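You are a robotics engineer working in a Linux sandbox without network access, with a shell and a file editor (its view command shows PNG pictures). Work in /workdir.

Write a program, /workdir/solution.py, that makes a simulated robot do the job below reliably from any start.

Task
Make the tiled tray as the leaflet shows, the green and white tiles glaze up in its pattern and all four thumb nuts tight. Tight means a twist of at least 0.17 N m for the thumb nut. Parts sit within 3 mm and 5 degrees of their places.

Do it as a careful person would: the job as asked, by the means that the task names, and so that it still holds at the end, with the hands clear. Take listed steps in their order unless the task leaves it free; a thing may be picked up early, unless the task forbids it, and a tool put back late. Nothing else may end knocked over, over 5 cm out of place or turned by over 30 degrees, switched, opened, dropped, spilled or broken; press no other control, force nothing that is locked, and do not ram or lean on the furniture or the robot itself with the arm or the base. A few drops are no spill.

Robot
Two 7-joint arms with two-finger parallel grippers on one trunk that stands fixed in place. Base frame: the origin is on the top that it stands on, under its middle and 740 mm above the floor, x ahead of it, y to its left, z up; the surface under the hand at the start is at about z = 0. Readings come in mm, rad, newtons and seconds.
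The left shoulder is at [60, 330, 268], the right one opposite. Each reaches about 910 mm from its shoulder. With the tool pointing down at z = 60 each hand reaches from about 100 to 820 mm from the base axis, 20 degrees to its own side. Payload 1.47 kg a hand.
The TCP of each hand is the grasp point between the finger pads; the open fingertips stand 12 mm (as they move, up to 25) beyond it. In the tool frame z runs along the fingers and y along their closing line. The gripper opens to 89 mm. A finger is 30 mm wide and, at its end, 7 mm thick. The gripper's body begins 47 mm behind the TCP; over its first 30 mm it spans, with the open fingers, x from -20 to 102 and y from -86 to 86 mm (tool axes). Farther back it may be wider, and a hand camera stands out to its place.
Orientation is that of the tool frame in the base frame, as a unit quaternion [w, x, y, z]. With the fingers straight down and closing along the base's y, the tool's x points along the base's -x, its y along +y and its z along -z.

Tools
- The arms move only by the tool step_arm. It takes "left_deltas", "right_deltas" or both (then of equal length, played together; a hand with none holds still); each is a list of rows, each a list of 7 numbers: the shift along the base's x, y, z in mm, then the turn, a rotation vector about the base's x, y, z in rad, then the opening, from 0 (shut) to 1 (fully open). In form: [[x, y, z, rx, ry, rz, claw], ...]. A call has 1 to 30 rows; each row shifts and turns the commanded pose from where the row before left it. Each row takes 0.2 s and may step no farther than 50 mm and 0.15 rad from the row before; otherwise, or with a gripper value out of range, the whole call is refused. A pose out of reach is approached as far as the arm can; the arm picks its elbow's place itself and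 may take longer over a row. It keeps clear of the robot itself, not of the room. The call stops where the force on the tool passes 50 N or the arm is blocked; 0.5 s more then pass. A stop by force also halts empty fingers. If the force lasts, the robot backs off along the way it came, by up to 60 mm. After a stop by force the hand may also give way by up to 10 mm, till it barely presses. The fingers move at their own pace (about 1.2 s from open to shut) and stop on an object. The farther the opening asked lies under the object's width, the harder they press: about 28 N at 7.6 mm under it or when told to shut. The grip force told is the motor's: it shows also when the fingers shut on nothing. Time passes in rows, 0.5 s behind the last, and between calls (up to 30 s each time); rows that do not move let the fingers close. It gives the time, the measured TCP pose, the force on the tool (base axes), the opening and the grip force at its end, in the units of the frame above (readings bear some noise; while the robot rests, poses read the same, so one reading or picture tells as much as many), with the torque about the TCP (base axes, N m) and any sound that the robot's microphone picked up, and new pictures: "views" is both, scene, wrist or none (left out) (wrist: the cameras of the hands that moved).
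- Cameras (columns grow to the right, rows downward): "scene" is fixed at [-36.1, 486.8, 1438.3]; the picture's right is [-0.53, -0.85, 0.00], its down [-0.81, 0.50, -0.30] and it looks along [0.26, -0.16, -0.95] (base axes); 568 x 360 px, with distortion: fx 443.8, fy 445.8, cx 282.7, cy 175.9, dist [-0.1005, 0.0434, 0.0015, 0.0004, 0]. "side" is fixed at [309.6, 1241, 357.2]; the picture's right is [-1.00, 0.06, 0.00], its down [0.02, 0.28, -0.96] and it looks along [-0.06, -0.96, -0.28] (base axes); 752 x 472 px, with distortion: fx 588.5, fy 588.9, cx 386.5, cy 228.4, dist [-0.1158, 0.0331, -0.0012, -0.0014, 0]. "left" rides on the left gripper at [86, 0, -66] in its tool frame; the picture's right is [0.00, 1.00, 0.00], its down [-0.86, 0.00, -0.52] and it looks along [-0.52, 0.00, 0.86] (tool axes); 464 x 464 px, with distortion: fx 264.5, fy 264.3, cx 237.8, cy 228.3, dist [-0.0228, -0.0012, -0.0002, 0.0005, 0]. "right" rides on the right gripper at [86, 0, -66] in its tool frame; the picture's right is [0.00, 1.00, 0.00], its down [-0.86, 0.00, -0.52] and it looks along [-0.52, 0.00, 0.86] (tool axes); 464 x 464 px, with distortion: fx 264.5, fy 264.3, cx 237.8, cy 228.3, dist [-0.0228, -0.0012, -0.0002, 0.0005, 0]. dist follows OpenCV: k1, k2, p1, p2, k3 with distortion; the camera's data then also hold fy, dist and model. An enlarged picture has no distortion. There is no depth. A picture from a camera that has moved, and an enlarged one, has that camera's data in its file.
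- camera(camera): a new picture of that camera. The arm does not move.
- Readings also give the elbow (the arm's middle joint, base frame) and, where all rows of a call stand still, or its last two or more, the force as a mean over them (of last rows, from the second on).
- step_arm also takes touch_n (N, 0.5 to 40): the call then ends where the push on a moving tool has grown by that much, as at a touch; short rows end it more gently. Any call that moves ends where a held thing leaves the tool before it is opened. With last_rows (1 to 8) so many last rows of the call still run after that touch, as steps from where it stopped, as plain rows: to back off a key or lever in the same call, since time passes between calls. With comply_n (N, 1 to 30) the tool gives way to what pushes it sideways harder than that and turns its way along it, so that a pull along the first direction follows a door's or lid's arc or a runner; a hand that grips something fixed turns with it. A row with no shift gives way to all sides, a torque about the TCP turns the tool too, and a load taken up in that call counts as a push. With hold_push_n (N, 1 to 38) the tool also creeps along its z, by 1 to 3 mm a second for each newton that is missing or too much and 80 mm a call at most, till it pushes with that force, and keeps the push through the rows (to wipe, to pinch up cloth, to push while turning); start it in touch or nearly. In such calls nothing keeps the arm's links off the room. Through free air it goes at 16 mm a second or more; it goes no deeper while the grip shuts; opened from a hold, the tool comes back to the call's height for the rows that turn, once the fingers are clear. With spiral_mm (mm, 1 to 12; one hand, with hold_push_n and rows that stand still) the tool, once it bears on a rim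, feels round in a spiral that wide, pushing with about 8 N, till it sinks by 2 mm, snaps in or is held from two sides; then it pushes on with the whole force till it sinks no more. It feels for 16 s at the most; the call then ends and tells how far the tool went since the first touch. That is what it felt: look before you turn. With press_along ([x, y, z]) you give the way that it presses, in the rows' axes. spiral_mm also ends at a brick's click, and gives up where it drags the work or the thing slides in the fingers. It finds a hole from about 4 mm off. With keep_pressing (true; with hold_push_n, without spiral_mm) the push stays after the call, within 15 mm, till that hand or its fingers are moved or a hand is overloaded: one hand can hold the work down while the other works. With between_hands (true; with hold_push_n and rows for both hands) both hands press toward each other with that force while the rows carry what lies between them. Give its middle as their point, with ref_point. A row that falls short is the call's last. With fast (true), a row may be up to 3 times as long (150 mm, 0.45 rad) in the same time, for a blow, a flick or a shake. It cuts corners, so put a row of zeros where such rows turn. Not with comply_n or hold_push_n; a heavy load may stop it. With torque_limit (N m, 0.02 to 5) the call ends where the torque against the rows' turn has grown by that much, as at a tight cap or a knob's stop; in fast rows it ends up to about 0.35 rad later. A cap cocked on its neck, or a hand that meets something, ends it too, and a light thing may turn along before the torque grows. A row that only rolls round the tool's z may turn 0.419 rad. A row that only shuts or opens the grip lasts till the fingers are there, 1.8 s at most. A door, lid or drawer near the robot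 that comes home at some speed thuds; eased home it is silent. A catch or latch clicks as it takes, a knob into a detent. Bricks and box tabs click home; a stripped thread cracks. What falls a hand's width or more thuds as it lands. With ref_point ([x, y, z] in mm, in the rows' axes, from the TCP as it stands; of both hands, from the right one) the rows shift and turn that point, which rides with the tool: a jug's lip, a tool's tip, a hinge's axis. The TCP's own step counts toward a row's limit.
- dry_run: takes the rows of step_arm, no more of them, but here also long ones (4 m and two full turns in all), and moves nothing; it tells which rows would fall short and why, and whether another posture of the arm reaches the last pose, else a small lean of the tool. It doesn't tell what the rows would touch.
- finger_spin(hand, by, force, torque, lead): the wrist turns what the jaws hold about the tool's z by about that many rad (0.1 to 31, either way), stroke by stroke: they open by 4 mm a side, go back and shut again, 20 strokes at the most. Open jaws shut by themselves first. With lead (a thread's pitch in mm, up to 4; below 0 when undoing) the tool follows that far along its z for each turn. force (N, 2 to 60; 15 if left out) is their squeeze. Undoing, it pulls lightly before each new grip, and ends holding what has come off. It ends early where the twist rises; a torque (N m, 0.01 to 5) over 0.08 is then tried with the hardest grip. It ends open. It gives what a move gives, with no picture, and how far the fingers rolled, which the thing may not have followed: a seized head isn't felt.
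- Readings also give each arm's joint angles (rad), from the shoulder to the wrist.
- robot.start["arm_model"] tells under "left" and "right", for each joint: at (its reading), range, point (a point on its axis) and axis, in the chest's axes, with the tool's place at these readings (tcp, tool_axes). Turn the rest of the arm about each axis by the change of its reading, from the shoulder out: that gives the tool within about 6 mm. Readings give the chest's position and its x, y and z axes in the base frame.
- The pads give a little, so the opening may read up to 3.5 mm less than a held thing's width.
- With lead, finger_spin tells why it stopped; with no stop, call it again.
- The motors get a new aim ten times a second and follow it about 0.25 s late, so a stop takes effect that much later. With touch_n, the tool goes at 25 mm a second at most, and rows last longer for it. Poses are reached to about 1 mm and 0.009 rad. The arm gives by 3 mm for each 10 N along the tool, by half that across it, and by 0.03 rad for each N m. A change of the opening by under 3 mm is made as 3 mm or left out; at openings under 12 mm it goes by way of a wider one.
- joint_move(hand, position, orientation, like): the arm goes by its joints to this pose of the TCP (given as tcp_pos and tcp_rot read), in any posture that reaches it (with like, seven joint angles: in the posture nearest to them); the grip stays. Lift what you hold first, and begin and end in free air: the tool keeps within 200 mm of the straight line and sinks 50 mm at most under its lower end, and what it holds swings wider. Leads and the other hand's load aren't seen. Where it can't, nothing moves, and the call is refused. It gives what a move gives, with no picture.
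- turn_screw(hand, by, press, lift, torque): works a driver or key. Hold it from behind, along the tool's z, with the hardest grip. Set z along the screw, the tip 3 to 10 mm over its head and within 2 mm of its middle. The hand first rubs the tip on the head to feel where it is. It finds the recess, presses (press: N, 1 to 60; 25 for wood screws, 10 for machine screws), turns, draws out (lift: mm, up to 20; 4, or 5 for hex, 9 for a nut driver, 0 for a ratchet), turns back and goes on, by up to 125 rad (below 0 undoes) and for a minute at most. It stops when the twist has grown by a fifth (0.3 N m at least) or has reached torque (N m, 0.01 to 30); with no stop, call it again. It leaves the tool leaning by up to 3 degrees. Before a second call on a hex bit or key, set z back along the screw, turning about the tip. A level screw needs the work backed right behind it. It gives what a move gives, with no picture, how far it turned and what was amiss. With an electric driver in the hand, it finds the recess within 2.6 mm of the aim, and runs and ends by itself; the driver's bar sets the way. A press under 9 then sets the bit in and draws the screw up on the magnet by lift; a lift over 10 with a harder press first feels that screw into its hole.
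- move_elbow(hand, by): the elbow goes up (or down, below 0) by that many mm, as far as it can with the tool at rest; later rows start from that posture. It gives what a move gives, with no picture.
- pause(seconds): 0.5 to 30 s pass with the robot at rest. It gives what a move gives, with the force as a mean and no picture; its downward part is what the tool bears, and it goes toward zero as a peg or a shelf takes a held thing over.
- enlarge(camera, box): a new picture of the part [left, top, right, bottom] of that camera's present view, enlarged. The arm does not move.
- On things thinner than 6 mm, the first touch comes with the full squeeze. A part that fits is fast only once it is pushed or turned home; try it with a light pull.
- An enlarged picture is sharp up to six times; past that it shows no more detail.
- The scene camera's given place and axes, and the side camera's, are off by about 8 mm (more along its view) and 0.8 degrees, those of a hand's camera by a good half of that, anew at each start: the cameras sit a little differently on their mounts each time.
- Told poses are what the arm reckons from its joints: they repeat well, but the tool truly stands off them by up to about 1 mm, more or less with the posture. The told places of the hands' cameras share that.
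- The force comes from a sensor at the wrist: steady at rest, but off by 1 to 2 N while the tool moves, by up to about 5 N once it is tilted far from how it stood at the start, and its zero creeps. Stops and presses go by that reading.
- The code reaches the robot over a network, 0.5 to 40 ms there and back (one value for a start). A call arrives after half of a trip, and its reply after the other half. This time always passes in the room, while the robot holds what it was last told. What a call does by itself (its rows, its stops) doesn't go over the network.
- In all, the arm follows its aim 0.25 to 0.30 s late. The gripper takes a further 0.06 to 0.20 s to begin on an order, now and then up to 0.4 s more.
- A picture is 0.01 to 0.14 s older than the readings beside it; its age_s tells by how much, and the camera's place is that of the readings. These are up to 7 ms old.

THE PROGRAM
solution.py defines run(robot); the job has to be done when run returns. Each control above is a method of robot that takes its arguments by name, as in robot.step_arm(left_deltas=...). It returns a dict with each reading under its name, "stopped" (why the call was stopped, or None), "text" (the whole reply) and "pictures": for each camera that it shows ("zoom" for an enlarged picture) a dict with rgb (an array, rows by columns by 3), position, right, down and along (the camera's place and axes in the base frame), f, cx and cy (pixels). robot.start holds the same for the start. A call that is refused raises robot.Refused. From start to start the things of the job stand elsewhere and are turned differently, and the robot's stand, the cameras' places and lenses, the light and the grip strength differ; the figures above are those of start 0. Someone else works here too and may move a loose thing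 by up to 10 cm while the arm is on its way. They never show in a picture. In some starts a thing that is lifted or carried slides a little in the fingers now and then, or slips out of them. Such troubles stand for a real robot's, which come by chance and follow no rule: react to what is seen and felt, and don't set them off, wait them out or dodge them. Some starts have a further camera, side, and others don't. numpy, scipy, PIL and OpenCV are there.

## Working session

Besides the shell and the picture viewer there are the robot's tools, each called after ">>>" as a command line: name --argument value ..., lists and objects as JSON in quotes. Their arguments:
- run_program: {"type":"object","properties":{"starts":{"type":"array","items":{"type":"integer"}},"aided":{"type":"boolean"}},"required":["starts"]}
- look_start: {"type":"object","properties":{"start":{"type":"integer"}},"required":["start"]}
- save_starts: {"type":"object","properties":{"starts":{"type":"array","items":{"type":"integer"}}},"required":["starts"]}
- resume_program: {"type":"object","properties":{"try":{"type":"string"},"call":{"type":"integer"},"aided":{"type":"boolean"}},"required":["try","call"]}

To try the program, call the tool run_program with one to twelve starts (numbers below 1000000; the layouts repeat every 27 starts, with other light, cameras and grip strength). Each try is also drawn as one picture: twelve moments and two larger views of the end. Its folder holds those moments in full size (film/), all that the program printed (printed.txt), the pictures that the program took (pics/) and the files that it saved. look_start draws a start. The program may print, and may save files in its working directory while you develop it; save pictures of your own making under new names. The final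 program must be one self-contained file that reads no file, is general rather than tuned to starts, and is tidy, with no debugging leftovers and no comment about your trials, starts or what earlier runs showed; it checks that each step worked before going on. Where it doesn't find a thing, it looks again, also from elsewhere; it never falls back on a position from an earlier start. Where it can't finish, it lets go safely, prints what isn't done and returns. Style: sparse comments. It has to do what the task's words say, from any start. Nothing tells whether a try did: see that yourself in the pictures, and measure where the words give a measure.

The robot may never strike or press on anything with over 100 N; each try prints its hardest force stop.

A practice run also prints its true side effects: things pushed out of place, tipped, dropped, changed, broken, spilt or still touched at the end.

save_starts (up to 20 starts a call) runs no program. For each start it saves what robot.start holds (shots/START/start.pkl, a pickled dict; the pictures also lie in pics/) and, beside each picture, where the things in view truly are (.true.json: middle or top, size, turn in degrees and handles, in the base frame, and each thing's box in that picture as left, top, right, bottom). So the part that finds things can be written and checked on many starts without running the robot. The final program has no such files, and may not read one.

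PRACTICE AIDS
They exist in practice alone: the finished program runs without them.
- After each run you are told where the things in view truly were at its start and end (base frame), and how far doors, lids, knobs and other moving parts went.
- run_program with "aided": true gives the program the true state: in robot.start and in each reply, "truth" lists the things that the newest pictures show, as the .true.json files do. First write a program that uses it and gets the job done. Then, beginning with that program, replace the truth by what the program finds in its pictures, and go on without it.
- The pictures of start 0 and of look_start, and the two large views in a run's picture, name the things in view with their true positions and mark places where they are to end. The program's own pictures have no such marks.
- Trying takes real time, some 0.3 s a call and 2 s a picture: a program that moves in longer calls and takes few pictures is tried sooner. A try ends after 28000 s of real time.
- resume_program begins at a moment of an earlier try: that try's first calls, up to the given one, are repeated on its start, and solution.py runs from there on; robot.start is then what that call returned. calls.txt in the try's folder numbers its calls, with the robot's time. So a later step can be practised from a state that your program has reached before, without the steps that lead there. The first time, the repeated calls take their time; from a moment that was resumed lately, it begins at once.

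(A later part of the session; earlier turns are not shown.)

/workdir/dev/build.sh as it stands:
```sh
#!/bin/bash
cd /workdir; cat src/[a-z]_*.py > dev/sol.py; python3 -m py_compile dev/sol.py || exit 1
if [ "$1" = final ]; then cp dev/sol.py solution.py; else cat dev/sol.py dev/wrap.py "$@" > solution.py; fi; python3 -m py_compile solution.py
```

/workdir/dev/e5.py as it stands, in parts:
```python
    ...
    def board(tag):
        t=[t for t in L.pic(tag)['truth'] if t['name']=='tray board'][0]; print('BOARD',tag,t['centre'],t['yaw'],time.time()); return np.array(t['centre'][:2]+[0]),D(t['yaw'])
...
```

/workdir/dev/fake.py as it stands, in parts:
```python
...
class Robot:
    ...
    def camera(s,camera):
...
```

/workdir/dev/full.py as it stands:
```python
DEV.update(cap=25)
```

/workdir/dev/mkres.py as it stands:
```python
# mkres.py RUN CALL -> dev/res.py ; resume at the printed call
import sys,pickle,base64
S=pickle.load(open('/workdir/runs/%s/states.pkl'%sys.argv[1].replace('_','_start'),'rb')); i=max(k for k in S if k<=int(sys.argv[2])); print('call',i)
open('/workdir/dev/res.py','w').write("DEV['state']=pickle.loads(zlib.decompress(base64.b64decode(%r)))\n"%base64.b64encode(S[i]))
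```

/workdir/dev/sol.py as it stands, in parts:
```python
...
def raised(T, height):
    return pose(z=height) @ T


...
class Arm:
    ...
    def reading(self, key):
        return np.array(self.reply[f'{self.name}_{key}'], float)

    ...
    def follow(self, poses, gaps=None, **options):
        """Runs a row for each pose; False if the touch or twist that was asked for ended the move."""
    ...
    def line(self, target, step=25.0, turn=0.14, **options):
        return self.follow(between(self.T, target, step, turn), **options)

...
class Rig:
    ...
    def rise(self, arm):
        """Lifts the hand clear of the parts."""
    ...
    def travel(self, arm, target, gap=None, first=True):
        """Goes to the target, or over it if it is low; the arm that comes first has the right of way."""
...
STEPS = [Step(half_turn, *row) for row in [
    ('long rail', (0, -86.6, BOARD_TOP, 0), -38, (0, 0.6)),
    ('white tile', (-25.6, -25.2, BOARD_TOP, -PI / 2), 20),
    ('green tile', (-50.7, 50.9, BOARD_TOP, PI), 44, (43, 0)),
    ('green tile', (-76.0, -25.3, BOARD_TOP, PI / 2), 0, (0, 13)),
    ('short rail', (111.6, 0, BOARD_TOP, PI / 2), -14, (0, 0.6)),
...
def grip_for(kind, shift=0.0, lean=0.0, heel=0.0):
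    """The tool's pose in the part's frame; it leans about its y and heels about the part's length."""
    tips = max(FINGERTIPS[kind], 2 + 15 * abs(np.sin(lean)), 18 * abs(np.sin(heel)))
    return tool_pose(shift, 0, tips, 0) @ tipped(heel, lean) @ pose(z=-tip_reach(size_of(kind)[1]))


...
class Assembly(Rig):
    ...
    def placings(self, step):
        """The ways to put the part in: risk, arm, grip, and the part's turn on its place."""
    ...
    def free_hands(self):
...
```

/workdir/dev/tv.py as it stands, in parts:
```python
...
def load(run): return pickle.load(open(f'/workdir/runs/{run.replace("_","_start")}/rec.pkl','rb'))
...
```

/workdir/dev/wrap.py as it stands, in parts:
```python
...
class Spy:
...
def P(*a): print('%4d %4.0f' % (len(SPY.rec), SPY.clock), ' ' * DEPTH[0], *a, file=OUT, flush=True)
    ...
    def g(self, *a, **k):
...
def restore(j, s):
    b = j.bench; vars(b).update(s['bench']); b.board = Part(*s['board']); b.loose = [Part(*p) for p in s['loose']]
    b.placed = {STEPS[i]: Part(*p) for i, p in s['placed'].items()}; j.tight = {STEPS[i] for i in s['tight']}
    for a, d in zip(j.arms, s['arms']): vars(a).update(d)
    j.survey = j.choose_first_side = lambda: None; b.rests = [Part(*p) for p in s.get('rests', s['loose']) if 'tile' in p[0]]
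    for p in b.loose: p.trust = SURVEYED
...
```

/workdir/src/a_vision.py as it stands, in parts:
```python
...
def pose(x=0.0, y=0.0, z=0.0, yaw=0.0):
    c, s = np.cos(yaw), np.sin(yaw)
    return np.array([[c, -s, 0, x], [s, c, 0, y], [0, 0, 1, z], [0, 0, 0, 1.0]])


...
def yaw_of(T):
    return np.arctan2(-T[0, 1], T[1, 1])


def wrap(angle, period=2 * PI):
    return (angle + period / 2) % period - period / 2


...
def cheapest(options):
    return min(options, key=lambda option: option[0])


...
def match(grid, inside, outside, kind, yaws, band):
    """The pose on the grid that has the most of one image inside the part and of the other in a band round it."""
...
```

```bash
cd /workdir; python3 dev/mkres.py 038_200 708; cat > dev/probe.py <<'EOF'
_withdraw = Assembly.withdraw
def nut_truth(arm, part):
    r = SPY.camera(camera='scene')
    T = [t for t in r.get('truth') or [] if t['name'].endswith('thumb nut')]
    r = SPY.camera(camera=arm.name)
    T += [t for t in r.get('truth') or [] if t['name'].endswith('thumb nut')]
    t = min(T, key=lambda t: norm(t['centre'] - part.centre))
    return {k: v for k, v in t.items() if k in ('centre', 'yaw', 'tilt')}
def withdraw(j):
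    j.free_hands()
    for step in STEPS[:9:-1]:
        nut, grip = j.bench.placed[step], grip_for(step.kind)
        _, arm, _, turn = cheapest(j.placings(step))
        start = j.bench.board.T @ step.place @ pose(yaw=turn) @ grip
        j.travel(arm, start, 35)
        arm.line(raised(start, 5), 5); arm.line(start)
        P('PROBE', STEPS.index(step), nut_truth(arm, nut))
        arm.grip(0)
        arm.reply = SPY.pause(seconds=0.5)
        t0, T0 = arm.reading('torque')[2], arm.T
        for i in range(14):
            arm.follow([arm.T @ pose(yaw=0.02), arm.T @ pose(yaw=0.04)])
            P('  roll %.3f torque %.3f open %.1f' % (wrap(yaw_of(T0) - yaw_of(arm.T)), arm.reading('torque')[2] - t0, arm.reading('opening')), nut_truth(arm, nut) if i % 2 else '')
        arm.grip(35); j.rise(arm)
    _withdraw(j)
Assembly.withdraw = withdraw
EOF
dev/build.sh dev/full.py dev/res.py dev/probe.py
```

```text
call 708
```

>>> resume_program --try "038_start200" --call 708 --aided true

```text
start 200: the program ran to its end; ended at 1505 s after 8 calls; force stops 0; side effects: none; picture: runs/040_start200/film.png
truly, at the start (base frame, mm): tray board middle [325.0, -200.0, 19.0], turned -90.0 degrees; long rail middle [139.0, -299.0, 10.0], turned 93.0 degrees; short rail middle [207.0, -598.0, 10.0], turned 100.0 degrees; long rail middle [369.0, -497.0, 10.0], turned -82.0 degrees; short rail middle [505.0, -276.0, 10.0], turned -87.0 degrees; white tile middle [430.0, 122.0, 17.0], turned 5.0 degrees; white tile middle [233.0, 186.0, 17.0], turned -27.0 degrees; green tile middle [159.0, 39.0, 17.0], turned -27.0 degrees; green tile middle [196.0, 112.0, 17.0], turned -27.0 degrees; green tile middle [437.0, 41.0, 17.0], turned 5.0 degrees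; green tile middle [423.0, 204.0, 17.0], turned 5.0 degrees; thumb nut middle [455.0, -220.0, 8.0], turned 86.0 degrees; thumb nut middle [453.0, -351.0, 8.0], turned 80.0 degrees; thumb nut middle [229.0, -365.0, 8.0], turned -78.0 degrees; thumb nut middle [654.0, -519.0, 8.0], turned -78.0 degrees; tile rest middle [430.0, 122.0, 6.0], turned -85.0 degrees
truly, at the end (base frame, mm): tray board middle [353.0, -202.0, 19.0], turned -69.0 degrees; long rail middle [272.0, -233.0, 20.0], turned 111.0 degrees; short rail middle [314.0, -98.0, 20.0], turned -159.0 degrees; long rail middle [433.0, -172.0, 20.0], turned -69.0 degrees; short rail middle [392.0, -306.0, 20.0], turned -159.0 degrees; white tile middle [385.0, -217.0, 15.0], turned 21.0 degrees; white tile middle [320.0, -187.0, 15.0], turned -159.0 degrees; green tile middle [322.0, -269.0, 15.0], turned -69.0 degrees; green tile middle [404.0, -265.0, 15.0], turned -159.0 degrees; green tile middle [382.0, -136.0, 15.0], turned -69.0 degrees; green tile middle [302.0, -140.0, 15.0], turned 21.0 degrees; thumb nut middle [472.0, -275.0, 38.0], turned -168.0 degrees; thumb nut middle [393.0, -68.0, 38.0], turned -156.0 degrees; thumb nut middle [233.0, -129.0, 38.0], turned 55.0 degrees; thumb nut middle [654.0, -519.0, 8.0], turned -78.0 degrees; tile rest middle [196.0, 112.0, 6.0], turned -117.0 degrees
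    raise ValueError('XB must be a 2-dimensional array.')
ValueError: XB must be a 2-dimensional array.

sim 1505 real 36 cpu 4 placed 13 tight 3
```

```bash
cd /workdir; tail -40 runs/040_start200/out.txt | cut -c1-200; cat src/d_rig.py
```

```text
   0    0   go R (326.6,-90.2,80.5|179.6) r359 roll-0.7 rows10 risk 0.02 max 0.03 q35 [0.3 0.2] elb 39
   3 1496   touch (326.6,-90.2,47.9|179.6) 0 -> 0.10 F[-0.5  0.6  0.1] dev[-0.  -0.  -0.9] open31.6
   8 1505  inspect
   8 1505  Traceback (most recent call last):
  File "solution.py", line 2101, in run
    try: _run(SPY)
         ~~~~^^^^^
  File "solution.py", line 1953, in run
    job.insist(job.build, STEPS[:count])
    ~~~~~~~~~~^^^^^^^^^^^^^^^^^^^^^^^^^^
  File "solution.py", line 1929, in insist
    return action(*arguments)
  File "solution.py", line 2051, in build
    SPY.states[len(SPY.rec)] = state(j); P('BUILD', len(steps) - 1); return _build(j, steps)
                                                                            ~~~~~~^^^^^^^^^^
  File "solution.py", line 1894, in build
    self.position_tray(step)
    ~~~~~~~~~~~~~~~~~~^^^^^^
  File "solution.py", line 1693, in position_tray
    self.inspect()
    ~~~~~~~~~~~~^^
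  File "solution.py", line 2003, in g
    try: r = f(self, *a, **k)
             ~^^^^^^^^^^^^^^^
  File "solution.py", line 1845, in inspect
    views.append(self.look_at(bench.board.centre, CLOSE, roll=roll))
                 ~~~~~~~~~~~~^^^^^^^^^^^^^^^^^^^^^^^^^^^^^^^^^^^^^^
  File "solution.py", line 1240, in look_at
    _, arm, T = self.viewpoint(point, height, arms or [arm for arm in self.arms if not arm.load], roll)
                ~~~~~~~~~~~~~~^^^^^^^^^^^^^^^^^^^^^^^^^^^^^^^^^^^^^^^^^^^^^^^^^^^^^^^^^^^^^^^^^^^^^^^^^
  File "solution.py", line 1231, in viewpoint
    risk = self.risk(arm, T, outfit(FULL_GAP)) + arm.crowding(T, arm.taboo)
                                                 ~~~~~~~~~~~~^^^^^^^^^^^^^^
  File "solution.py", line 682, in crowding
    return (ramp(cdist(self.skeleton(T)[3:], points).min(), 270, 190)
                 ~~~~~^^^^^^^^^^^^^^^^^^^^^^^^^^^^^^
    raise ValueError('XB must be a 2-dimensional array.')
ValueError: XB must be a 2-dimensional array.



# ---------------------------------------------------------------- moving about and looking

HIGH, SURVEY, CLOSE, LOW = 330, 300, 170, 105
MAST_RADIUS, BASE_RADIUS, EASY_RADIUS, FOREARM_BOW = 42, 65, 420, 110
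ALOFT = 250, 580
HOPELESS = 7
SIDES = (-1.8, 0, 1.8)


class Rig:
    """Both arms with their cameras: picks safe poses and ways, and keeps the bench up to date."""

    def __init__(self, robot):
        self.robot, self.bench = robot, Bench()
        self.arms = [Arm(robot, 'left'), Arm(robot, 'right')]
        self.aim, self.failed_aims, self.failed_picks = None, [], []

    def other(self, arm):
        return self.arms[arm is self.arms[0]]

    def risk(self, arm, T, body, obstacles=()):
        """How risky it is to have the body's points at that tool pose; trouble begins at about 1."""
        points, skeleton = apply(T, body), arm.skeleton(T)
        elbow, wrist, flange = skeleton[[4, 9, 14]]
        span, radius = norm(wrist - arm.shoulder), norm((flange - arm.shoulder)[:2])
        bearing, roll = arm.polar(T)[[1, 3]]
        forearm, side = unit(wrist - elbow), np.array([-np.sin(bearing), np.cos(bearing), 0])
        roll = max(abs(roll), abs(np.arctan2(forearm @ T[:3, 1], forearm @ T[:3, 0])))
        bend, leaning_back = np.linalg.det([[forearm, T[:3, 2], side], [arm.shoulder - elbow, side, [0, 0, 1]]])
        flank = side * arm.outward * (FOREARM_BOW + 0.7 * max(leaning_back, 0))  # such an elbow drifts sideways
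        posts = np.array([[0, 0], self.other(arm).shoulder[:2], arm.shoulder[:2]])
        to_posts = cdist(points[:, :2], posts) - [MAST_RADIUS, BASE_RADIUS, BASE_RADIUS]
        to_posts[:, 1] -= np.interp(points[:, 2], [130, 220], [0, 60])
        hazard = self.bench.hazard(points).max()
        to_mast, to_other = cdist(skeleton[:15, :2], posts[:2]).min(0)
        risk = (ramp(span, 620, 636) + 0.1 * ramp(span, 450, 620) + ramp(radius, 240, 205) + ramp(radius, 206, 196)
                + ramp(roll, 2.4, 2.95) + 0.01 * roll ** 2 + ramp(-arm.outward * bearing, 1.6, 2.0)
                + 1.5 * tilt_of(T) * ramp(bend, 0.45, 0.1)
                + ramp(to_posts.min(), 32, 10) + ramp(to_mast, 135, 90) + ramp(to_other, 210, 160)
                + 1.5 * np.log1p(ramp(hazard, -28, 3) + 3 * ramp(hazard, -10, 5))
                + np.log1p(ramp(self.bench.hazard(skeleton[8:12]).max(), -40, 0))
                + 0.5 * ramp(self.bench.hazard(skeleton[4:8] + flank).max(), -110, 130) + ramp(wrist[2], 135, 85))
        if obstacles:
            hand = points[:len(hand_points(0))] + [0, 0, 3]
            risk += ramp(clearance(hand, obstacles), 5, 1.5) + ramp(hand[:, 2].min(), 3, -1)
        for failed_arm, aim in self.failed_aims:
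            if failed_arm is arm:
                risk += 0.5 * np.exp(-norm(difference(aim, T) / [40, 40, 200, 0.5, 0.5, 0.5]) ** 2)
        return risk

    def effort(self, arm, T):
        return 0.0003 * norm(T[:3, 3] - arm.T[:3, 3]) + 0.03 * abs(arm.polar(T)[3] - arm.present_polar()[3])

    def lifted(self, arm, T):
        """The pose, raised so that the fingers and their load, which may droop, pass over all parts."""
        skyline, points = max([STUD_TOP] + [p.top for p in self.bench.parts]), arm.outfit()
        lowest = (apply(T, points)[:, 2] - 0.05 * norm(points, axis=1)).min()
        return raised(T, max(skyline + 19 - lowest, 0))

    def route(self, arm, target, gap, first):
        """Poses on a way round the shoulder to the target, by a detour if that is safer."""
        start, end = arm.present_polar(), arm.polar(target)
        occupied, present = self.other(arm).sweep([self.other(arm).T]), arm.outfit()

        def risk(T):
            body = present if gap is None or norm((T - arm.T)[:3, 3]) < 100 else outfit(gap)
            return self.risk(arm, T, body) + (0 if first else 2 * arm.crowding(T, occupied))

        def through(*corners, step=60, turn=0.3):
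            poses = []
            for a, b in zip(corners, corners[1:]):
                d = b - a
                length, angle = norm([d[0], max(a[0], b[0]) * d[1], d[2]]), abs(d[1] + d[3]) + norm(d[4:])
                poses += [arm.from_polar(*p) for p in np.linspace(a, b, int(max(length / step, angle / turn)) + 2)[1:]]
            return poses

        def rating(*corners):
            risks = [risk(T) for T in through(*corners)]
            return max(max(risks) - unavoidable, 0) + 0.03 * sum(risks) + 0.004 * len(risks), corners

        unavoidable = max(risk(arm.T), risk(target))
        ways = [rating(start, end)]
        if ways[0][0] > 0.3 + 0.1 * unavoidable:
            middle, beyond = (start + end) / 2, np.copysign(0.35, end[1] - start[1])
            for radius, bearings, z, roll in itertools.product(
                    (250, 320, 390, 460, 530, 610),
                    ([start[1] - beyond], [start[1]], [middle[1]], [end[1]], [end[1] + beyond], [start[1], end[1]]),
                    (middle[2], max(start[2], end[2], 200)), (start[3], middle[3], end[3])):
                ways.append(rating(start, *[np.r_[radius, bearing, z, roll, middle[4:]] for bearing in bearings], end))
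            for z in (200, HIGH):
                ways.append(rating(start, *[np.r_[p[:2], max(z, p[2]), p[3:]] for p in (start, end)], end))
        return through(*cheapest(ways)[1], step=32 if arm.load else 46, turn=0.14)

    def rise(self, arm):
        """Lifts the hand clear of the parts."""
        for _ in range(4):
            with suppress(Blocked):
                target = self.lifted(arm, arm.T)
                if target[2, 3] > arm.T[2, 3] + 2:
                    arm.line(target, 16)
                return
            self.edge_away(arm)
        raise Blocked(f'the {arm.name} hand could not be lifted')

    def edge_away(self, arm):
        """Frees a blocked arm by a short move; safe ones that lead toward the open table are tried first."""
        ahead, body = arm.from_polar(EASY_RADIUS, -0.5 * arm.outward, CLOSE, 0), arm.outfit()
        aims = [pose(*32 * direction[:2], 6) @ arm.T for direction in RING[::4]] + [arm.T @ pose(z=-32)]
        aims.sort(key=lambda T: self.risk(arm, T, body, self.bench.parts) + 0.003 * norm((T - ahead)[:3, 3])
                  + ramp(clearance(apply(T, body), self.bench.parts), 3, -3))
        for T in aims[:7]:
            with suppress(Blocked):
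                if arm.line(T, 8, touch_n=6):
                    return

    def parks(self, arm):
        """Where the arm could wait, aside or aloft: how much each place is disliked, and its polar pose."""
        start, body = arm.present_polar(), arm.outfit()
        stands = [(radius, start[2] if arm.load else HIGH) for radius in (250, 340, 460)] + [ALOFT] * (not arm.load)
        for (radius, z), bearing, roll in itertools.product(stands, np.arange(-0.6, 1.9, 0.3), (-1.3, 0, 1.3)):
            park = np.r_[radius, arm.outward * bearing, z, roll, start[4:] * bool(arm.load)]
            risk = self.risk(arm, arm.from_polar(*park), body)
            yield risk + risk ** 2 + 0.001 * z - 0.03 * bearing + 0.05 * abs(roll - start[3]), park

    def make_way(self, arm, poses):
        """Parks the other arm if it is near those poses of this one, without taking it past this one."""
        other, needed, occupied = self.other(arm), arm.sweep(poses[::-3]), arm.sweep([arm.T])
        crowding = other.crowding(other.T, needed)
        if crowding < 0.15:
            return
        options = [(np.inf, None)]
        for dislike, park in sorted(self.parks(other), key=lambda option: option[0]):
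            if dislike < cheapest(options)[0]:
                way = [other.from_polar(*polar) for polar in np.linspace(other.present_polar(), park, 6)]
                passing = [other.crowding(T, occupied) for T in way]
                options.append((dislike + 2 * (other.crowding(way[-1], needed) + max(passing) - passing[0]), way[-1]))
        _, park = cheapest(options)
        if other.crowding(park, needed) < crowding - 0.1:
            self.travel(other, park, first=False)

    def tidy_posture(self, arm, allowed):
        """Stands an empty hand upright, and unwinds the arm, if either is far from its usual posture."""
        high = tool_pose(*arm.T[:2, 3], max(arm.T[2, 3], CLOSE), yaw_of(arm.T))
        if (arm.winding() > allowed or tilt_of(arm.T) > 0.5) and not arm.load and self.risk(arm, high, arm.outfit()) < 0.6:
            self.aim = arm, high
            self.traverse(arm, between(arm.T, high, 25, 0.14))
            if arm.winding() > 0.5:
                arm.unwind()
        arm.raise_elbow()

    def traverse(self, arm, poses, gap=None):
        """Follows the poses through free air, opening the fingers late, and backs out if the arm is blocked."""
        start, gap = arm.T, arm.gap if gap is None else gap
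        try:
            arm.follow(poses, [gap if to_go <= 6 else min(gap, arm.gap) for to_go in range(len(poses), 0, -1)])
        except Blocked:
            reached = np.argmin([apart(T, arm.T) for T in poses])
            arm.line(poses[reached - 4] if reached >= 4 else start)
            if not reached:
                self.edge_away(arm)
            raise

    def travel(self, arm, target, gap=None, first=True):
        """Goes to the target, or over it if it is low; the arm that comes first has the right of way."""
        self.rise(arm)
        self.tidy_posture(arm, 1.2)
        poses = self.route(arm, self.lifted(arm, target), gap, first)
        if first:
            self.make_way(arm, poses)
        self.aim = arm, target
        self.traverse(arm, poses, gap)
        if target[2, 3] >= CLOSE:
            self.tidy_posture(arm, 0.5)

    def viewpoint(self, point, height, arms, roll):
        """Cost, arm and pose for a picture of that point: from that height if it is safe, with about that roll."""
        options = [(2 * HOPELESS, arms[0], arms[0].T)]
        stands = [(0, height, 0.45), (0.3, height, 0.65), (1.3, height, 0.85),
                  (2.5, SURVEY, 0.45), (2.8, SURVEY, 0.65), (3, SURVEY, 0.85), (3.3, SURVEY, 1.3)]
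        for (dislike, z, slant), arm, yaw in itertools.product(stands, arms, np.arange(16) * PI / 8):
            if dislike < cheapest(options)[0]:
                T = tool_pose(*point[:2], z, yaw + yaw_of(arm.T)) @ pose(x=slant * (z + 66) - 86)
                unwanted = self.effort(arm, T) if roll is None else 0.3 * (arm.polar(T)[3] - roll) ** 2
                risk = self.risk(arm, T, outfit(FULL_GAP)) + arm.crowding(T, arm.taboo)
                options.append((risk + 0.6 * risk ** 2 + dislike + unwanted, arm, T))
        return cheapest(options)

    def strain(self, arm, point, height):
        """How hard it is for the arm to look at the point from three sides."""
        return 0.3 * (arm is not self.aim[0]) + sum(self.viewpoint(point, height, [arm], roll)[0] for roll in SIDES)

    def look_at(self, point, height, arms=None, roll=None):
        _, arm, T = self.viewpoint(point, height, arms or [arm for arm in self.arms if not arm.load], roll)
        self.travel(arm, T, None if arm.load else FULL_GAP)
        return arm.look()

    def study(self, view, wanted=None):
        sure = self.bench.refresh(view, wanted)
        self.bench.chart(view)
        return sure

    def glance(self):
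        self.bench.chart(View(self.robot.camera(camera='scene')['pictures']['scene']))
        for arm in self.arms:
            parks = [(dislike, arm.from_polar(*park)) for dislike, park in self.parks(arm)]
            _, refuge = cheapest((dislike - 0.004 * norm(T[:3, 3] - [EASY_RADIUS, 0, 0]), T) for dislike, T in parks)
            self.other(arm).taboo = arm.skeleton(refuge)[10:]

    def find_board(self):
        bench = self.bench
        bench.board = bench.board or Part('board', pose())
        for roll in (None, 0, 1.5, -1.5, None, 0):
            point, _ = bench.lead(['board'])
            view = self.look_at(point, SURVEY, roll=roll)
            if bench.find_tray(view, point):
                return
            bench.chart(view)
            self.glance()
        raise Mishap('the board was not found')

    def relocate_tray(self):
        for roll in (None, 1.5, -1.5):
            near = self.bench.board.centre
            if self.bench.find_tray(self.look_at(near, SURVEY, roll=roll), near):
                return
        self.glance()
        self.find_board()

    def calibrate(self, arm, play):
        board, views = Part('board', self.bench.board.T), []
        side = np.copysign(1, arm.present_polar()[3])
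        for height, roll in ((SURVEY, 1.9), (SURVEY, 0), (SURVEY, -1.9), (LOW, -1.4), (LOW, 1.4)):
            views.append(self.look_at(board.centre, height, [arm], side * roll))
            self.bench.chart(views[-1])
        error, support = fit_mount(views, board, play)
        if support < 0.55:
            raise Mishap(f'the {arm.name} camera could not be calibrated')
        arm.error, arm.calibrated = error, True
        self.bench.move_tray(board.T)
        for view in views:
            self.study(view)

    def examine(self, guess):
        """Looks from three sides at what may be a fallen part, and enters it as it truly lies; False if it is none."""
        bench, height = self.bench, guess.centre[2] + 95 + guess.size[0] / 4
        arm = min(self.arms, key=lambda arm: self.strain(arm, guess.centre, height))
        views = [self.look_at(guess.centre, height, [arm], roll) for roll in SIDES]
        bench.loose = [p for p in bench.loose if p is not guess]
        _, guess = bench.rummage(views, guess.kind, guess.centre, int(guess.size[0] / 2 + 50))
        agreement, part = recognise(views, guess, bench.parts)
        if agreement < 0.68 or clearance(part.centre[None], bench.tray + bench.lying(part.kind)) < part.size[2] / 2 - 4:
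            return False
        bench.level(part)
        stand_in(part)
        if part.toppled is None:
            bench.settle(part)
        bench.loose.append(part)
        part.trust, part.clutter = EXAMINED, bench.clutter_round(views, part)
        return True

    def missing(self, kinds):
        return [kind for kind in kinds if len(self.bench.known(kind)) < KIT[kind]]

    def search(self, kinds, looks):
        """Looks around till all parts of those kinds are known."""
        bench, decoys = self.bench, []
        for look in range(looks):
            if not self.missing(kinds):
                return
            at_loss = bench.last_loss is not None and look % 3 == 0
            point, searched = (bench.last_loss, look // 3) if at_loss else bench.lead(self.missing(kinds))
            view = self.look_at(point, (SURVEY, CLOSE)[searched % 2], roll=(None, 1.7, -1.7, 0, None)[searched % 5])
            self.study(view)
            for kind in self.missing(kinds) if searched or bench.last_loss is not None else ():
                over_its_like = at_loss and not look and clearance(point[None] * [1, 1, 0], bench.known(kind)) < 35
                if over_its_like and self.examine(Part(kind, pose(*point[:2], BOARD_TOP))):
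                    continue
                score, guess = bench.rummage([view], kind, point, 210, decoys)
                if score > 0.35 and not self.examine(guess):
                    decoys.append(guess)

    def take_stock(self, kinds=KIT, looks=7):
        """Finds the missing parts of those kinds, and makes sure how each new one lies."""
        for _ in range(2):
            self.search(kinds, looks)
            if all([self.examine(part) for part in list(self.bench.loose) if part.trust == GLIMPSED]):
                return

    def survey(self):
        if not all(arm.calibrated for arm in self.arms):
            self.glance()
            for arm in self.arms:
                arm.line(raised(arm.T, HIGH - arm.T[2, 3]))
                self.bench.chart(arm.look())
            self.find_board()
            handier_first = sorted(self.arms, key=lambda arm: self.strain(arm, self.bench.board.centre, SURVEY))
            for arm, play in zip(handier_first, (30, 0.8)):
                self.glance()
                self.calibrate(arm, play)
        self.glance()
        self.search(KIT, 10)
        for part in self.bench.loose:
            part.trust = max(part.trust, SURVEYED)
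        self.bench.rests = [Part(p.kind, p.T) for p in self.bench.loose if p.is_tile]
```

```bash
cd /workdir; sed -i 's/    j.survey = j.choose_first_side = lambda: None; b.rests/    j.survey = j.glance; j.choose_first_side = lambda: None; b.rests/' dev/wrap.py; grep -n "j.survey" dev/wrap.py; dev/build.sh dev/full.py dev/res.py dev/probe.py
```

```text
85:    j.survey = j.glance; j.choose_first_side = lambda: None; b.rests = [Part(*p) for p in s.get('rests', s['loose']) if 'tile' in p[0]]
```

>>> resume_program --try "038_start200" --call 708 --aided true

```text
start 200: the program ran to its end; ended at 1859 s after 236 calls; force stops 0; side effects: none; picture: runs/041_start200/film.png
truly, at the start (base frame, mm): tray board middle [325.0, -200.0, 19.0], turned -90.0 degrees; long rail middle [139.0, -299.0, 10.0], turned 93.0 degrees; short rail middle [207.0, -598.0, 10.0], turned 100.0 degrees; long rail middle [369.0, -497.0, 10.0], turned -82.0 degrees; short rail middle [505.0, -276.0, 10.0], turned -87.0 degrees; white tile middle [430.0, 122.0, 17.0], turned 5.0 degrees; white tile middle [233.0, 186.0, 17.0], turned -27.0 degrees; green tile middle [159.0, 39.0, 17.0], turned -27.0 degrees; green tile middle [196.0, 112.0, 17.0], turned -27.0 degrees; green tile middle [437.0, 41.0, 17.0], turned 5.0 degrees; green tile middle [423.0, 204.0, 17.0], turned 5.0 degrees; thumb nut middle [455.0, -220.0, 8.0], turned 86.0 degrees; thumb nut middle [453.0, -351.0, 8.0], turned 80.0 degrees; thumb nut middle [229.0, -365.0, 8.0], turned -78.0 degrees; thumb nut middle [654.0, -519.0, 8.0], turned -78.0 degrees; tile rest middle [430.0, 122.0, 6.0], turned -85.0 degrees
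truly, at the end (base frame, mm): tray board middle [351.0, -202.0, 19.0], turned -69.0 degrees; long rail middle [271.0, -232.0, 20.0], turned 110.0 degrees; short rail middle [312.0, -98.0, 20.0], turned -160.0 degrees; long rail middle [432.0, -171.0, 20.0], turned -69.0 degrees; short rail middle [390.0, -306.0, 20.0], turned -160.0 degrees; white tile middle [383.0, -217.0, 15.0], turned 21.0 degrees; white tile middle [318.0, -186.0, 15.0], turned -160.0 degrees; green tile middle [320.0, -269.0, 15.0], turned -70.0 degrees; green tile middle [402.0, -264.0, 15.0], turned -160.0 degrees; green tile middle [381.0, -135.0, 15.0], turned -69.0 degrees; green tile middle [301.0, -139.0, 15.0], turned 21.0 degrees; thumb nut middle [471.0, -275.0, 38.0], turned -169.0 degrees; thumb nut middle [392.0, -68.0, 38.0], turned -157.0 degrees; thumb nut middle [231.0, -128.0, 38.0], turned 54.0 degrees; thumb nut middle [310.0, -336.0, 38.0], turned 29.0 degrees; tile rest middle [196.0, 112.0, 6.0], turned -117.0 degrees
sim 1859 real 672 cpu 16 placed 14 tight 4
```

```bash
cd /workdir; grep -A15 "PROBE" runs/041_start200/out.txt | cut -c1-160; grep "spin\|wring" runs/041_start200/out.txt
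```

```text
  86 1748  PROBE 13 {'centre': [310.0, -336.0, 38.0], 'yaw': 30.0, 'tilt': 0}
  89 1751    roll 0.035 torque 0.020 open 21.6 
  92 1752    roll 0.077 torque 0.140 open 21.2 {'centre': [310.0, -336.0, 38.0], 'yaw': 30.0, 'tilt': 0}
  93 1753    roll 0.118 torque 0.190 open 21.2 
  96 1754    roll 0.155 torque 0.220 open 21.6 {'centre': [310.0, -336.0, 38.0], 'yaw': 30.0, 'tilt': 0}
  97 1755    roll 0.189 torque 0.270 open 21.6 
 100 1756    roll 0.235 torque 0.190 open 21.6 {'centre': [310.0, -336.0, 38.0], 'yaw': 30.0, 'tilt': 0}
 101 1757    roll 0.275 torque 0.210 open 22.0 
 104 1758    roll 0.315 torque 0.170 open 22.0 {'centre': [310.0, -336.0, 38.0], 'yaw': 29.0, 'tilt': 0}
 105 1758    roll 0.354 torque 0.130 open 22.0 
 108 1760    roll 0.398 torque 0.150 open 22.0 {'centre': [310.0, -336.0, 38.0], 'yaw': 29.0, 'tilt': 0}
 109 1760    roll 0.441 torque 0.080 open 22.0 
 112 1761    roll 0.476 torque 0.120 open 22.0 {'centre': [310.0, -336.0, 38.0], 'yaw': 29.0, 'tilt': 0}
 113 1762    roll 0.521 torque 0.100 open 21.6 
 116 1763    roll 0.559 torque 0.060 open 21.6 {'centre': [310.0, -336.0, 38.0], 'yaw': 29.0, 'tilt': 0}
 118 1766  go L (392.5,-67.4,80.1|-159.3) r518 roll1.2 rows13 risk 0.02 max 0.04 q35 [-0.2 -0. ] elb 4
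--
 124 1774  PROBE 12 {'centre': [392.0, -67.0, 38.0], 'yaw': -156.0, 'tilt': 0}
 127 1778    roll 0.032 torque 0.050 open 22.0 
 130 1779    roll 0.075 torque -0.050 open 21.6 {'centre': [392.0, -68.0, 38.0], 'yaw': -156.0, 'tilt': 0}
 131 1780    roll 0.113 torque -0.070 open 21.6 
 134 1780    roll 0.153 torque 0.000 open 21.6 {'centre': [392.0, -67.0, 38.0], 'yaw': -156.0, 'tilt': 0}
 135 1782    roll 0.188 torque 0.070 open 21.2 
 138 1782    roll 0.226 torque 0.090 open 21.2 {'centre': [392.0, -68.0, 38.0], 'yaw': -156.0, 'tilt': 0}
 139 1783    roll 0.274 torque 0.190 open 21.6 
 142 1784    roll 0.308 torque 0.130 open 21.6 {'centre': [392.0, -68.0, 38.0], 'yaw': -156.0, 'tilt': 0}
 143 1785    roll 0.346 torque 0.120 open 21.6 
 146 1786    roll 0.394 torque 0.110 open 22.0 {'centre': [392.0, -68.0, 38.0], 'yaw': -157.0, 'tilt': 0}
 147 1787    roll 0.432 torque 0.110 open 22.0 
 150 1788    roll 0.470 torque 0.060 open 22.0 {'centre': [392.0, -68.0, 38.0], 'yaw': -157.0, 'tilt': 0}
 151 1789    roll 0.512 torque 0.070 open 22.0 
 154 1790    roll 0.552 torque 0.010 open 22.0 {'centre': [392.0, -68.0, 38.0], 'yaw': -157.0, 'tilt': 0}
 156 1792  go R (470.8,-275.1,91.6|-129.3) r414 roll0.8 rows21 risk 1.48 max 1.48 q35 [-0.4 -0. ] elb 9
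--
 162 1805  PROBE 11 {'centre': [471.0, -275.0, 38.0], 'yaw': -168.0, 'tilt': 0}
 165 1809    roll 0.035 torque 0.200 open 21.6 
 168 1810    roll 0.072 torque 0.140 open 22.0 {'centre': [471.0, -275.0, 38.0], 'yaw': -168.0, 'tilt': 0}
 169 1810    roll 0.116 torque 0.160 open 22.0 
 172 1812    roll 0.154 torque 0.120 open 22.0 {'centre': [471.0, -275.0, 38.0], 'yaw': -169.0, 'tilt': 0}
 173 1812    roll 0.195 torque 0.130 open 22.0 
 176 1813    roll 0.235 torque 0.110 open 22.0 {'centre': [471.0, -275.0, 38.0], 'yaw': -169.0, 'tilt': 0}
 177 1814    roll 0.279 torque 0.100 open 22.0 
 180 1815    roll 0.315 torque 0.030 open 21.6 {'centre': [471.0, -275.0, 38.0], 'yaw': -169.0, 'tilt': 0}
 181 1816    roll 0.357 torque 0.020 open 21.6 
 184 1817    roll 0.402 torque 0.100 open 21.2 {'centre': [471.0, -275.0, 38.0], 'yaw': -169.0, 'tilt': 0}
 185 1818    roll 0.433 torque 0.090 open 21.2 
 188 1819    roll 0.470 torque 0.150 open 21.6 {'centre': [471.0, -275.0, 38.0], 'yaw': -169.0, 'tilt': 0}
 189 1820    roll 0.512 torque 0.230 open 21.6 
 192 1821    roll 0.559 torque 0.050 open 21.6 {'centre': [471.0, -275.0, 38.0], 'yaw': -169.0, 'tilt': 0}
 194 1823  go L (231.5,-128.1,91.6|170.7) r489 roll1.0 rows16 risk 0.01 max 0.03 q35 [-0.1 -0. ] elb 1
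--
 202 1839  PROBE 10 {'centre': [231.0, -128.0, 38.0], 'yaw': 55.0, 'tilt': 0}
 205 1842    roll 0.034 torque 0.070 open 22.0 
 208 1843    roll 0.080 torque 0.050 open 21.6 {'centre': [231.0, -128.0, 38.0], 'yaw': 55.0, 'tilt': 0}
 209 1844    roll 0.121 torque 0.050 open 21.6 
 212 1845    roll 0.157 torque 0.080 open 21.2 {'centre': [231.0, -128.0, 38.0], 'yaw': 55.0, 'tilt': 0}
 213 1846    roll 0.194 torque 0.140 open 21.2 
 216 1847    roll 0.232 torque 0.210 open 21.6 {'centre': [231.0, -128.0, 38.0], 'yaw': 55.0, 'tilt': 0}
 217 1848    roll 0.269 torque 0.230 open 21.6 
 220 1849    roll 0.312 torque 0.170 open 21.6 {'centre': [231.0, -128.0, 38.0], 'yaw': 54.0, 'tilt': 0}
 221 1850    roll 0.358 torque 0.130 open 22.0 
 224 1851    roll 0.391 torque 0.120 open 22.0 {'centre': [231.0, -128.0, 38.0], 'yaw': 54.0, 'tilt': 0}
 225 1852    roll 0.435 torque 0.160 open 22.0 
 228 1852    roll 0.475 torque 0.100 open 22.0 {'centre': [231.0, -128.0, 38.0], 'yaw': 54.0, 'tilt': 0}
 229 1854    roll 0.519 torque 0.100 open 22.0 
 232 1854    roll 0.559 torque 0.090 open 22.0 {'centre': [231.0, -128.0, 38.0], 'yaw': 54.0, 'tilt': 0}
 234 1857  free_hands
  59 1633   spin 2.05 0.25 -> False F[-0.6  0.7 -0.1]  open34.0
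  61 1643   spin 2.05 0.25 -> False F[-0.6  0.7  0.1]  open33.2
  63 1653   spin 2.05 0.25 -> False F[-0.8  0.7 -0.1]  open32.8
  65 1662   spin 2.05 0.25 -> False F[-0.9  0.9  0. ]  open32.8
  67 1672   spin 2.05 0.25 -> False F[-0.5  0.7  0. ]  open32.8
  69 1682   spin 2.05 0.25 -> False F[-0.3  0.9  0.1]  open32.8
  71 1699   spin 2.05 0.25 -> False F[-0.6  0.9  0.2]  open33.2
  73 1718   spin 2.05 0.25 -> False F[-0.4  0.9  0. ]  open33.2
  75 1736   spin 2.05 0.25 -> False F[-0.1  0.6  0.4]  open33.2
  78 1741   wring 1.20 0.21 -> True F[-0.2  0.6  0.3]  open33.6
```

```bash
cd /workdir; python3 - <<'EOF'
import pickle,glob,collections,re
for run in sorted(glob.glob('runs/03[78]_start*')):
    try: st,rec,sn=pickle.load(open(run+'/rec.pkl','rb'))
    except Exception as e: print(run,e); continue
    c=collections.Counter(); g=[]
    for n,k,r in rec:
        if not isinstance(r,dict): continue
        if n=='finger_spin': c[(r['stopped'] or '')[:90]]+=1
        g.append(max(r['left_grasp_force'],r['right_grasp_force']))
    print(run[5:], 'maxgrip %.0f'%max(g), dict(c))
st,rec,sn=pickle.load(open('runs/041_start200/rec.pkl','rb'))
for n,k,r in rec:
    if n=='finger_spin': print(r['text'][-330:].replace('\n',' | ') if 0 else [l for l in r['text'].split('\n') if not re.match('(left|right|chest|clock)',l)])
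EOF
```

```text
Traceback (most recent call last):
  File "<stdin>", line 9, in <module>
KeyError: 'left_grasp_force'
```

```bash
cd /workdir; python3 - <<'EOF'
import pickle,glob,collections,re
for run in sorted(glob.glob('runs/03[78]_start*')):
    try: st,rec,sn=pickle.load(open(run+'/rec.pkl','rb'))
    except Exception as e: print(run,e); continue
    c=collections.Counter(); g=[]
    for n,k,r in rec:
        if not isinstance(r,dict): continue
        if n=='finger_spin': c[(r['stopped'] or '')[:50]]+=1
        g.append(max(r.get('left_grasp_force',0),r.get('right_grasp_force',0)))
    print(run[5:], 'maxgrip %.0f'%max(g), dict(c))
st,rec,sn=pickle.load(open('runs/041_start200/rec.pkl','rb'))
for n,k,r in rec:
    if n=='finger_spin': print([l[:200] for l in r['text'].split('\n') if not re.match('(left|right|chest|clock)',l)])
EOF
```

```text
037_start189 maxgrip 28 {'': 20, 'the twist at the wrist rose to the torque asked fo': 4}
037_start191 maxgrip 28 {'': 24, 'the twist at the wrist rose to the torque asked fo': 4}
037_start192 maxgrip 25 {'': 23, 'the twist at the wrist rose to the torque asked fo': 4}
037_start193 maxgrip 27 {'': 25, 'the twist at the wrist rose to the torque asked fo': 4}
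037_start194 maxgrip 28 {'': 22, 'the twist at the wrist rose to the torque asked fo': 4}
037_start196 maxgrip 28 {'': 29, 'the twist at the wrist rose to the torque asked fo': 2}
037_start198 maxgrip 28 {'': 21, 'the twist at the wrist rose to the torque asked fo': 4}
037_start199 maxgrip 22 {'': 34, 'it turns too hard, or the strokes slip, at about 0': 1, 'the twist at the wrist rose to the torque asked fo': 1}
037_start202 maxgrip 28 {'': 26, 'the twist at the wrist rose to the torque asked fo': 3}
037_start205 maxgrip 28 {'': 23, 'the twist at the wrist rose to the torque asked fo': 4}
037_start212 maxgrip 26 {'': 23, 'the twist at the wrist rose to the torque asked fo': 4}
037_start215 maxgrip 27 {'': 21, 'the twist at the wrist rose to the torque asked fo': 4}
038_start190 maxgrip 27 {'': 22, 'the twist at the wrist rose to the torque asked fo': 4}
038_start195 maxgrip 28 {'': 23, 'the twist at the wrist rose to the torque asked fo': 4}
038_start197 maxgrip 28 {'': 28, 'the twist at the wrist rose to the torque asked fo': 3}
038_start200 maxgrip 22 {'': 36}
038_start203 maxgrip 24 {'': 31, 'the twist at the wrist rose to the torque asked fo': 2}
038_start204 maxgrip 28 {'': 28, 'the twist at the wrist rose to the torque asked fo': 3}
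038_start206 maxgrip 28 {'': 24, 'the twist at the wrist rose to the torque asked fo': 4}
038_start207 maxgrip 28 {'': 21, 'the twist at the wrist rose to the torque asked fo': 4}
038_start209 maxgrip 28 {'': 22, 'the twist at the wrist rose to the torque asked fo': 4}
038_start210 maxgrip 25 {'': 32, 'the twist at the wrist rose to the torque asked fo': 1}
038_start213 maxgrip 27 {'': 20, 'the twist at the wrist rose to the torque asked fo': 4}
038_start214 maxgrip 24 {'': 34, 'the twist at the wrist rose to the torque asked fo': 2}
['fingers rolled: 2.059', 'strokes: 2']
['fingers rolled: 2.059', 'strokes: 2']
['fingers rolled: 2.059', 'strokes: 2']
['fingers rolled: 2.059', 'strokes: 2']
['fingers rolled: 2.059', 'strokes: 2']
['fingers rolled: 2.059', 'strokes: 2']
['fingers rolled: 2.059', 'strokes: 3']
['fingers rolled: 2.059', 'strokes: 3']
['fingers rolled: 2.059', 'strokes: 3']
```

```bash
cd /workdir; python3 - <<'EOF'
import pickle,glob,collections,re
for run in sorted(glob.glob('runs/03[78]_start*'))+['runs/041_start200']:
    st,rec,sn=pickle.load(open(run+'/rec.pkl','rb'))
    out=[]
    for n,k,r in rec:
        if n=='step_arm' and k.get('torque_limit',0)>0.15:
            h='left' if 'left_deltas' in k else 'right'
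            out.append('%.3f:%s:%.2f'%(k['torque_limit'],'T' if r['stopped'] else 'F',r[h+'_torque'][2]))
    if out: print(run[5:],out)
print(r['stopped'])
EOF
```

```text
037_start196 ['0.212:T:-0.09', '0.212:T:-0.05']
037_start199 ['0.212:T:-0.02', '0.212:T:-0.02', '0.212:T:-0.02']
037_start202 ['0.212:T:-0.11']
038_start197 ['0.212:T:-0.10']
038_start200 ['0.212:T:-0.08', '0.212:T:-0.05', '0.212:T:-0.07', '0.212:T:-0.03']
038_start203 ['0.212:T:-0.09', '0.212:T:-0.07']
038_start204 ['0.212:T:-0.09']
038_start210 ['0.212:T:-0.04', '0.212:T:-0.03', '0.212:T:-0.05']
038_start214 ['0.212:T:-0.03', '0.212:T:-0.04']
041_start200 ['0.212:T:-0.08']
None
```

```bash
cd /workdir; dev/build.sh final; rm -rf keep/src_042; cp -r src keep/src_042; wc solution.py; grep -n "open(\|pickle\|truth\|print(" solution.py; python3 -m pyflakes solution.py 2>&1 | head
```

```text
 1960 11959 97602 solution.py
1956:        print(f'The tray is not finished: {trouble}. Still to be fitted: {", ".join(left) or "nothing"}.')
1960:        print(f'The hands may not be clear: {trouble}.')
python3.13: No module named pyflakes
```

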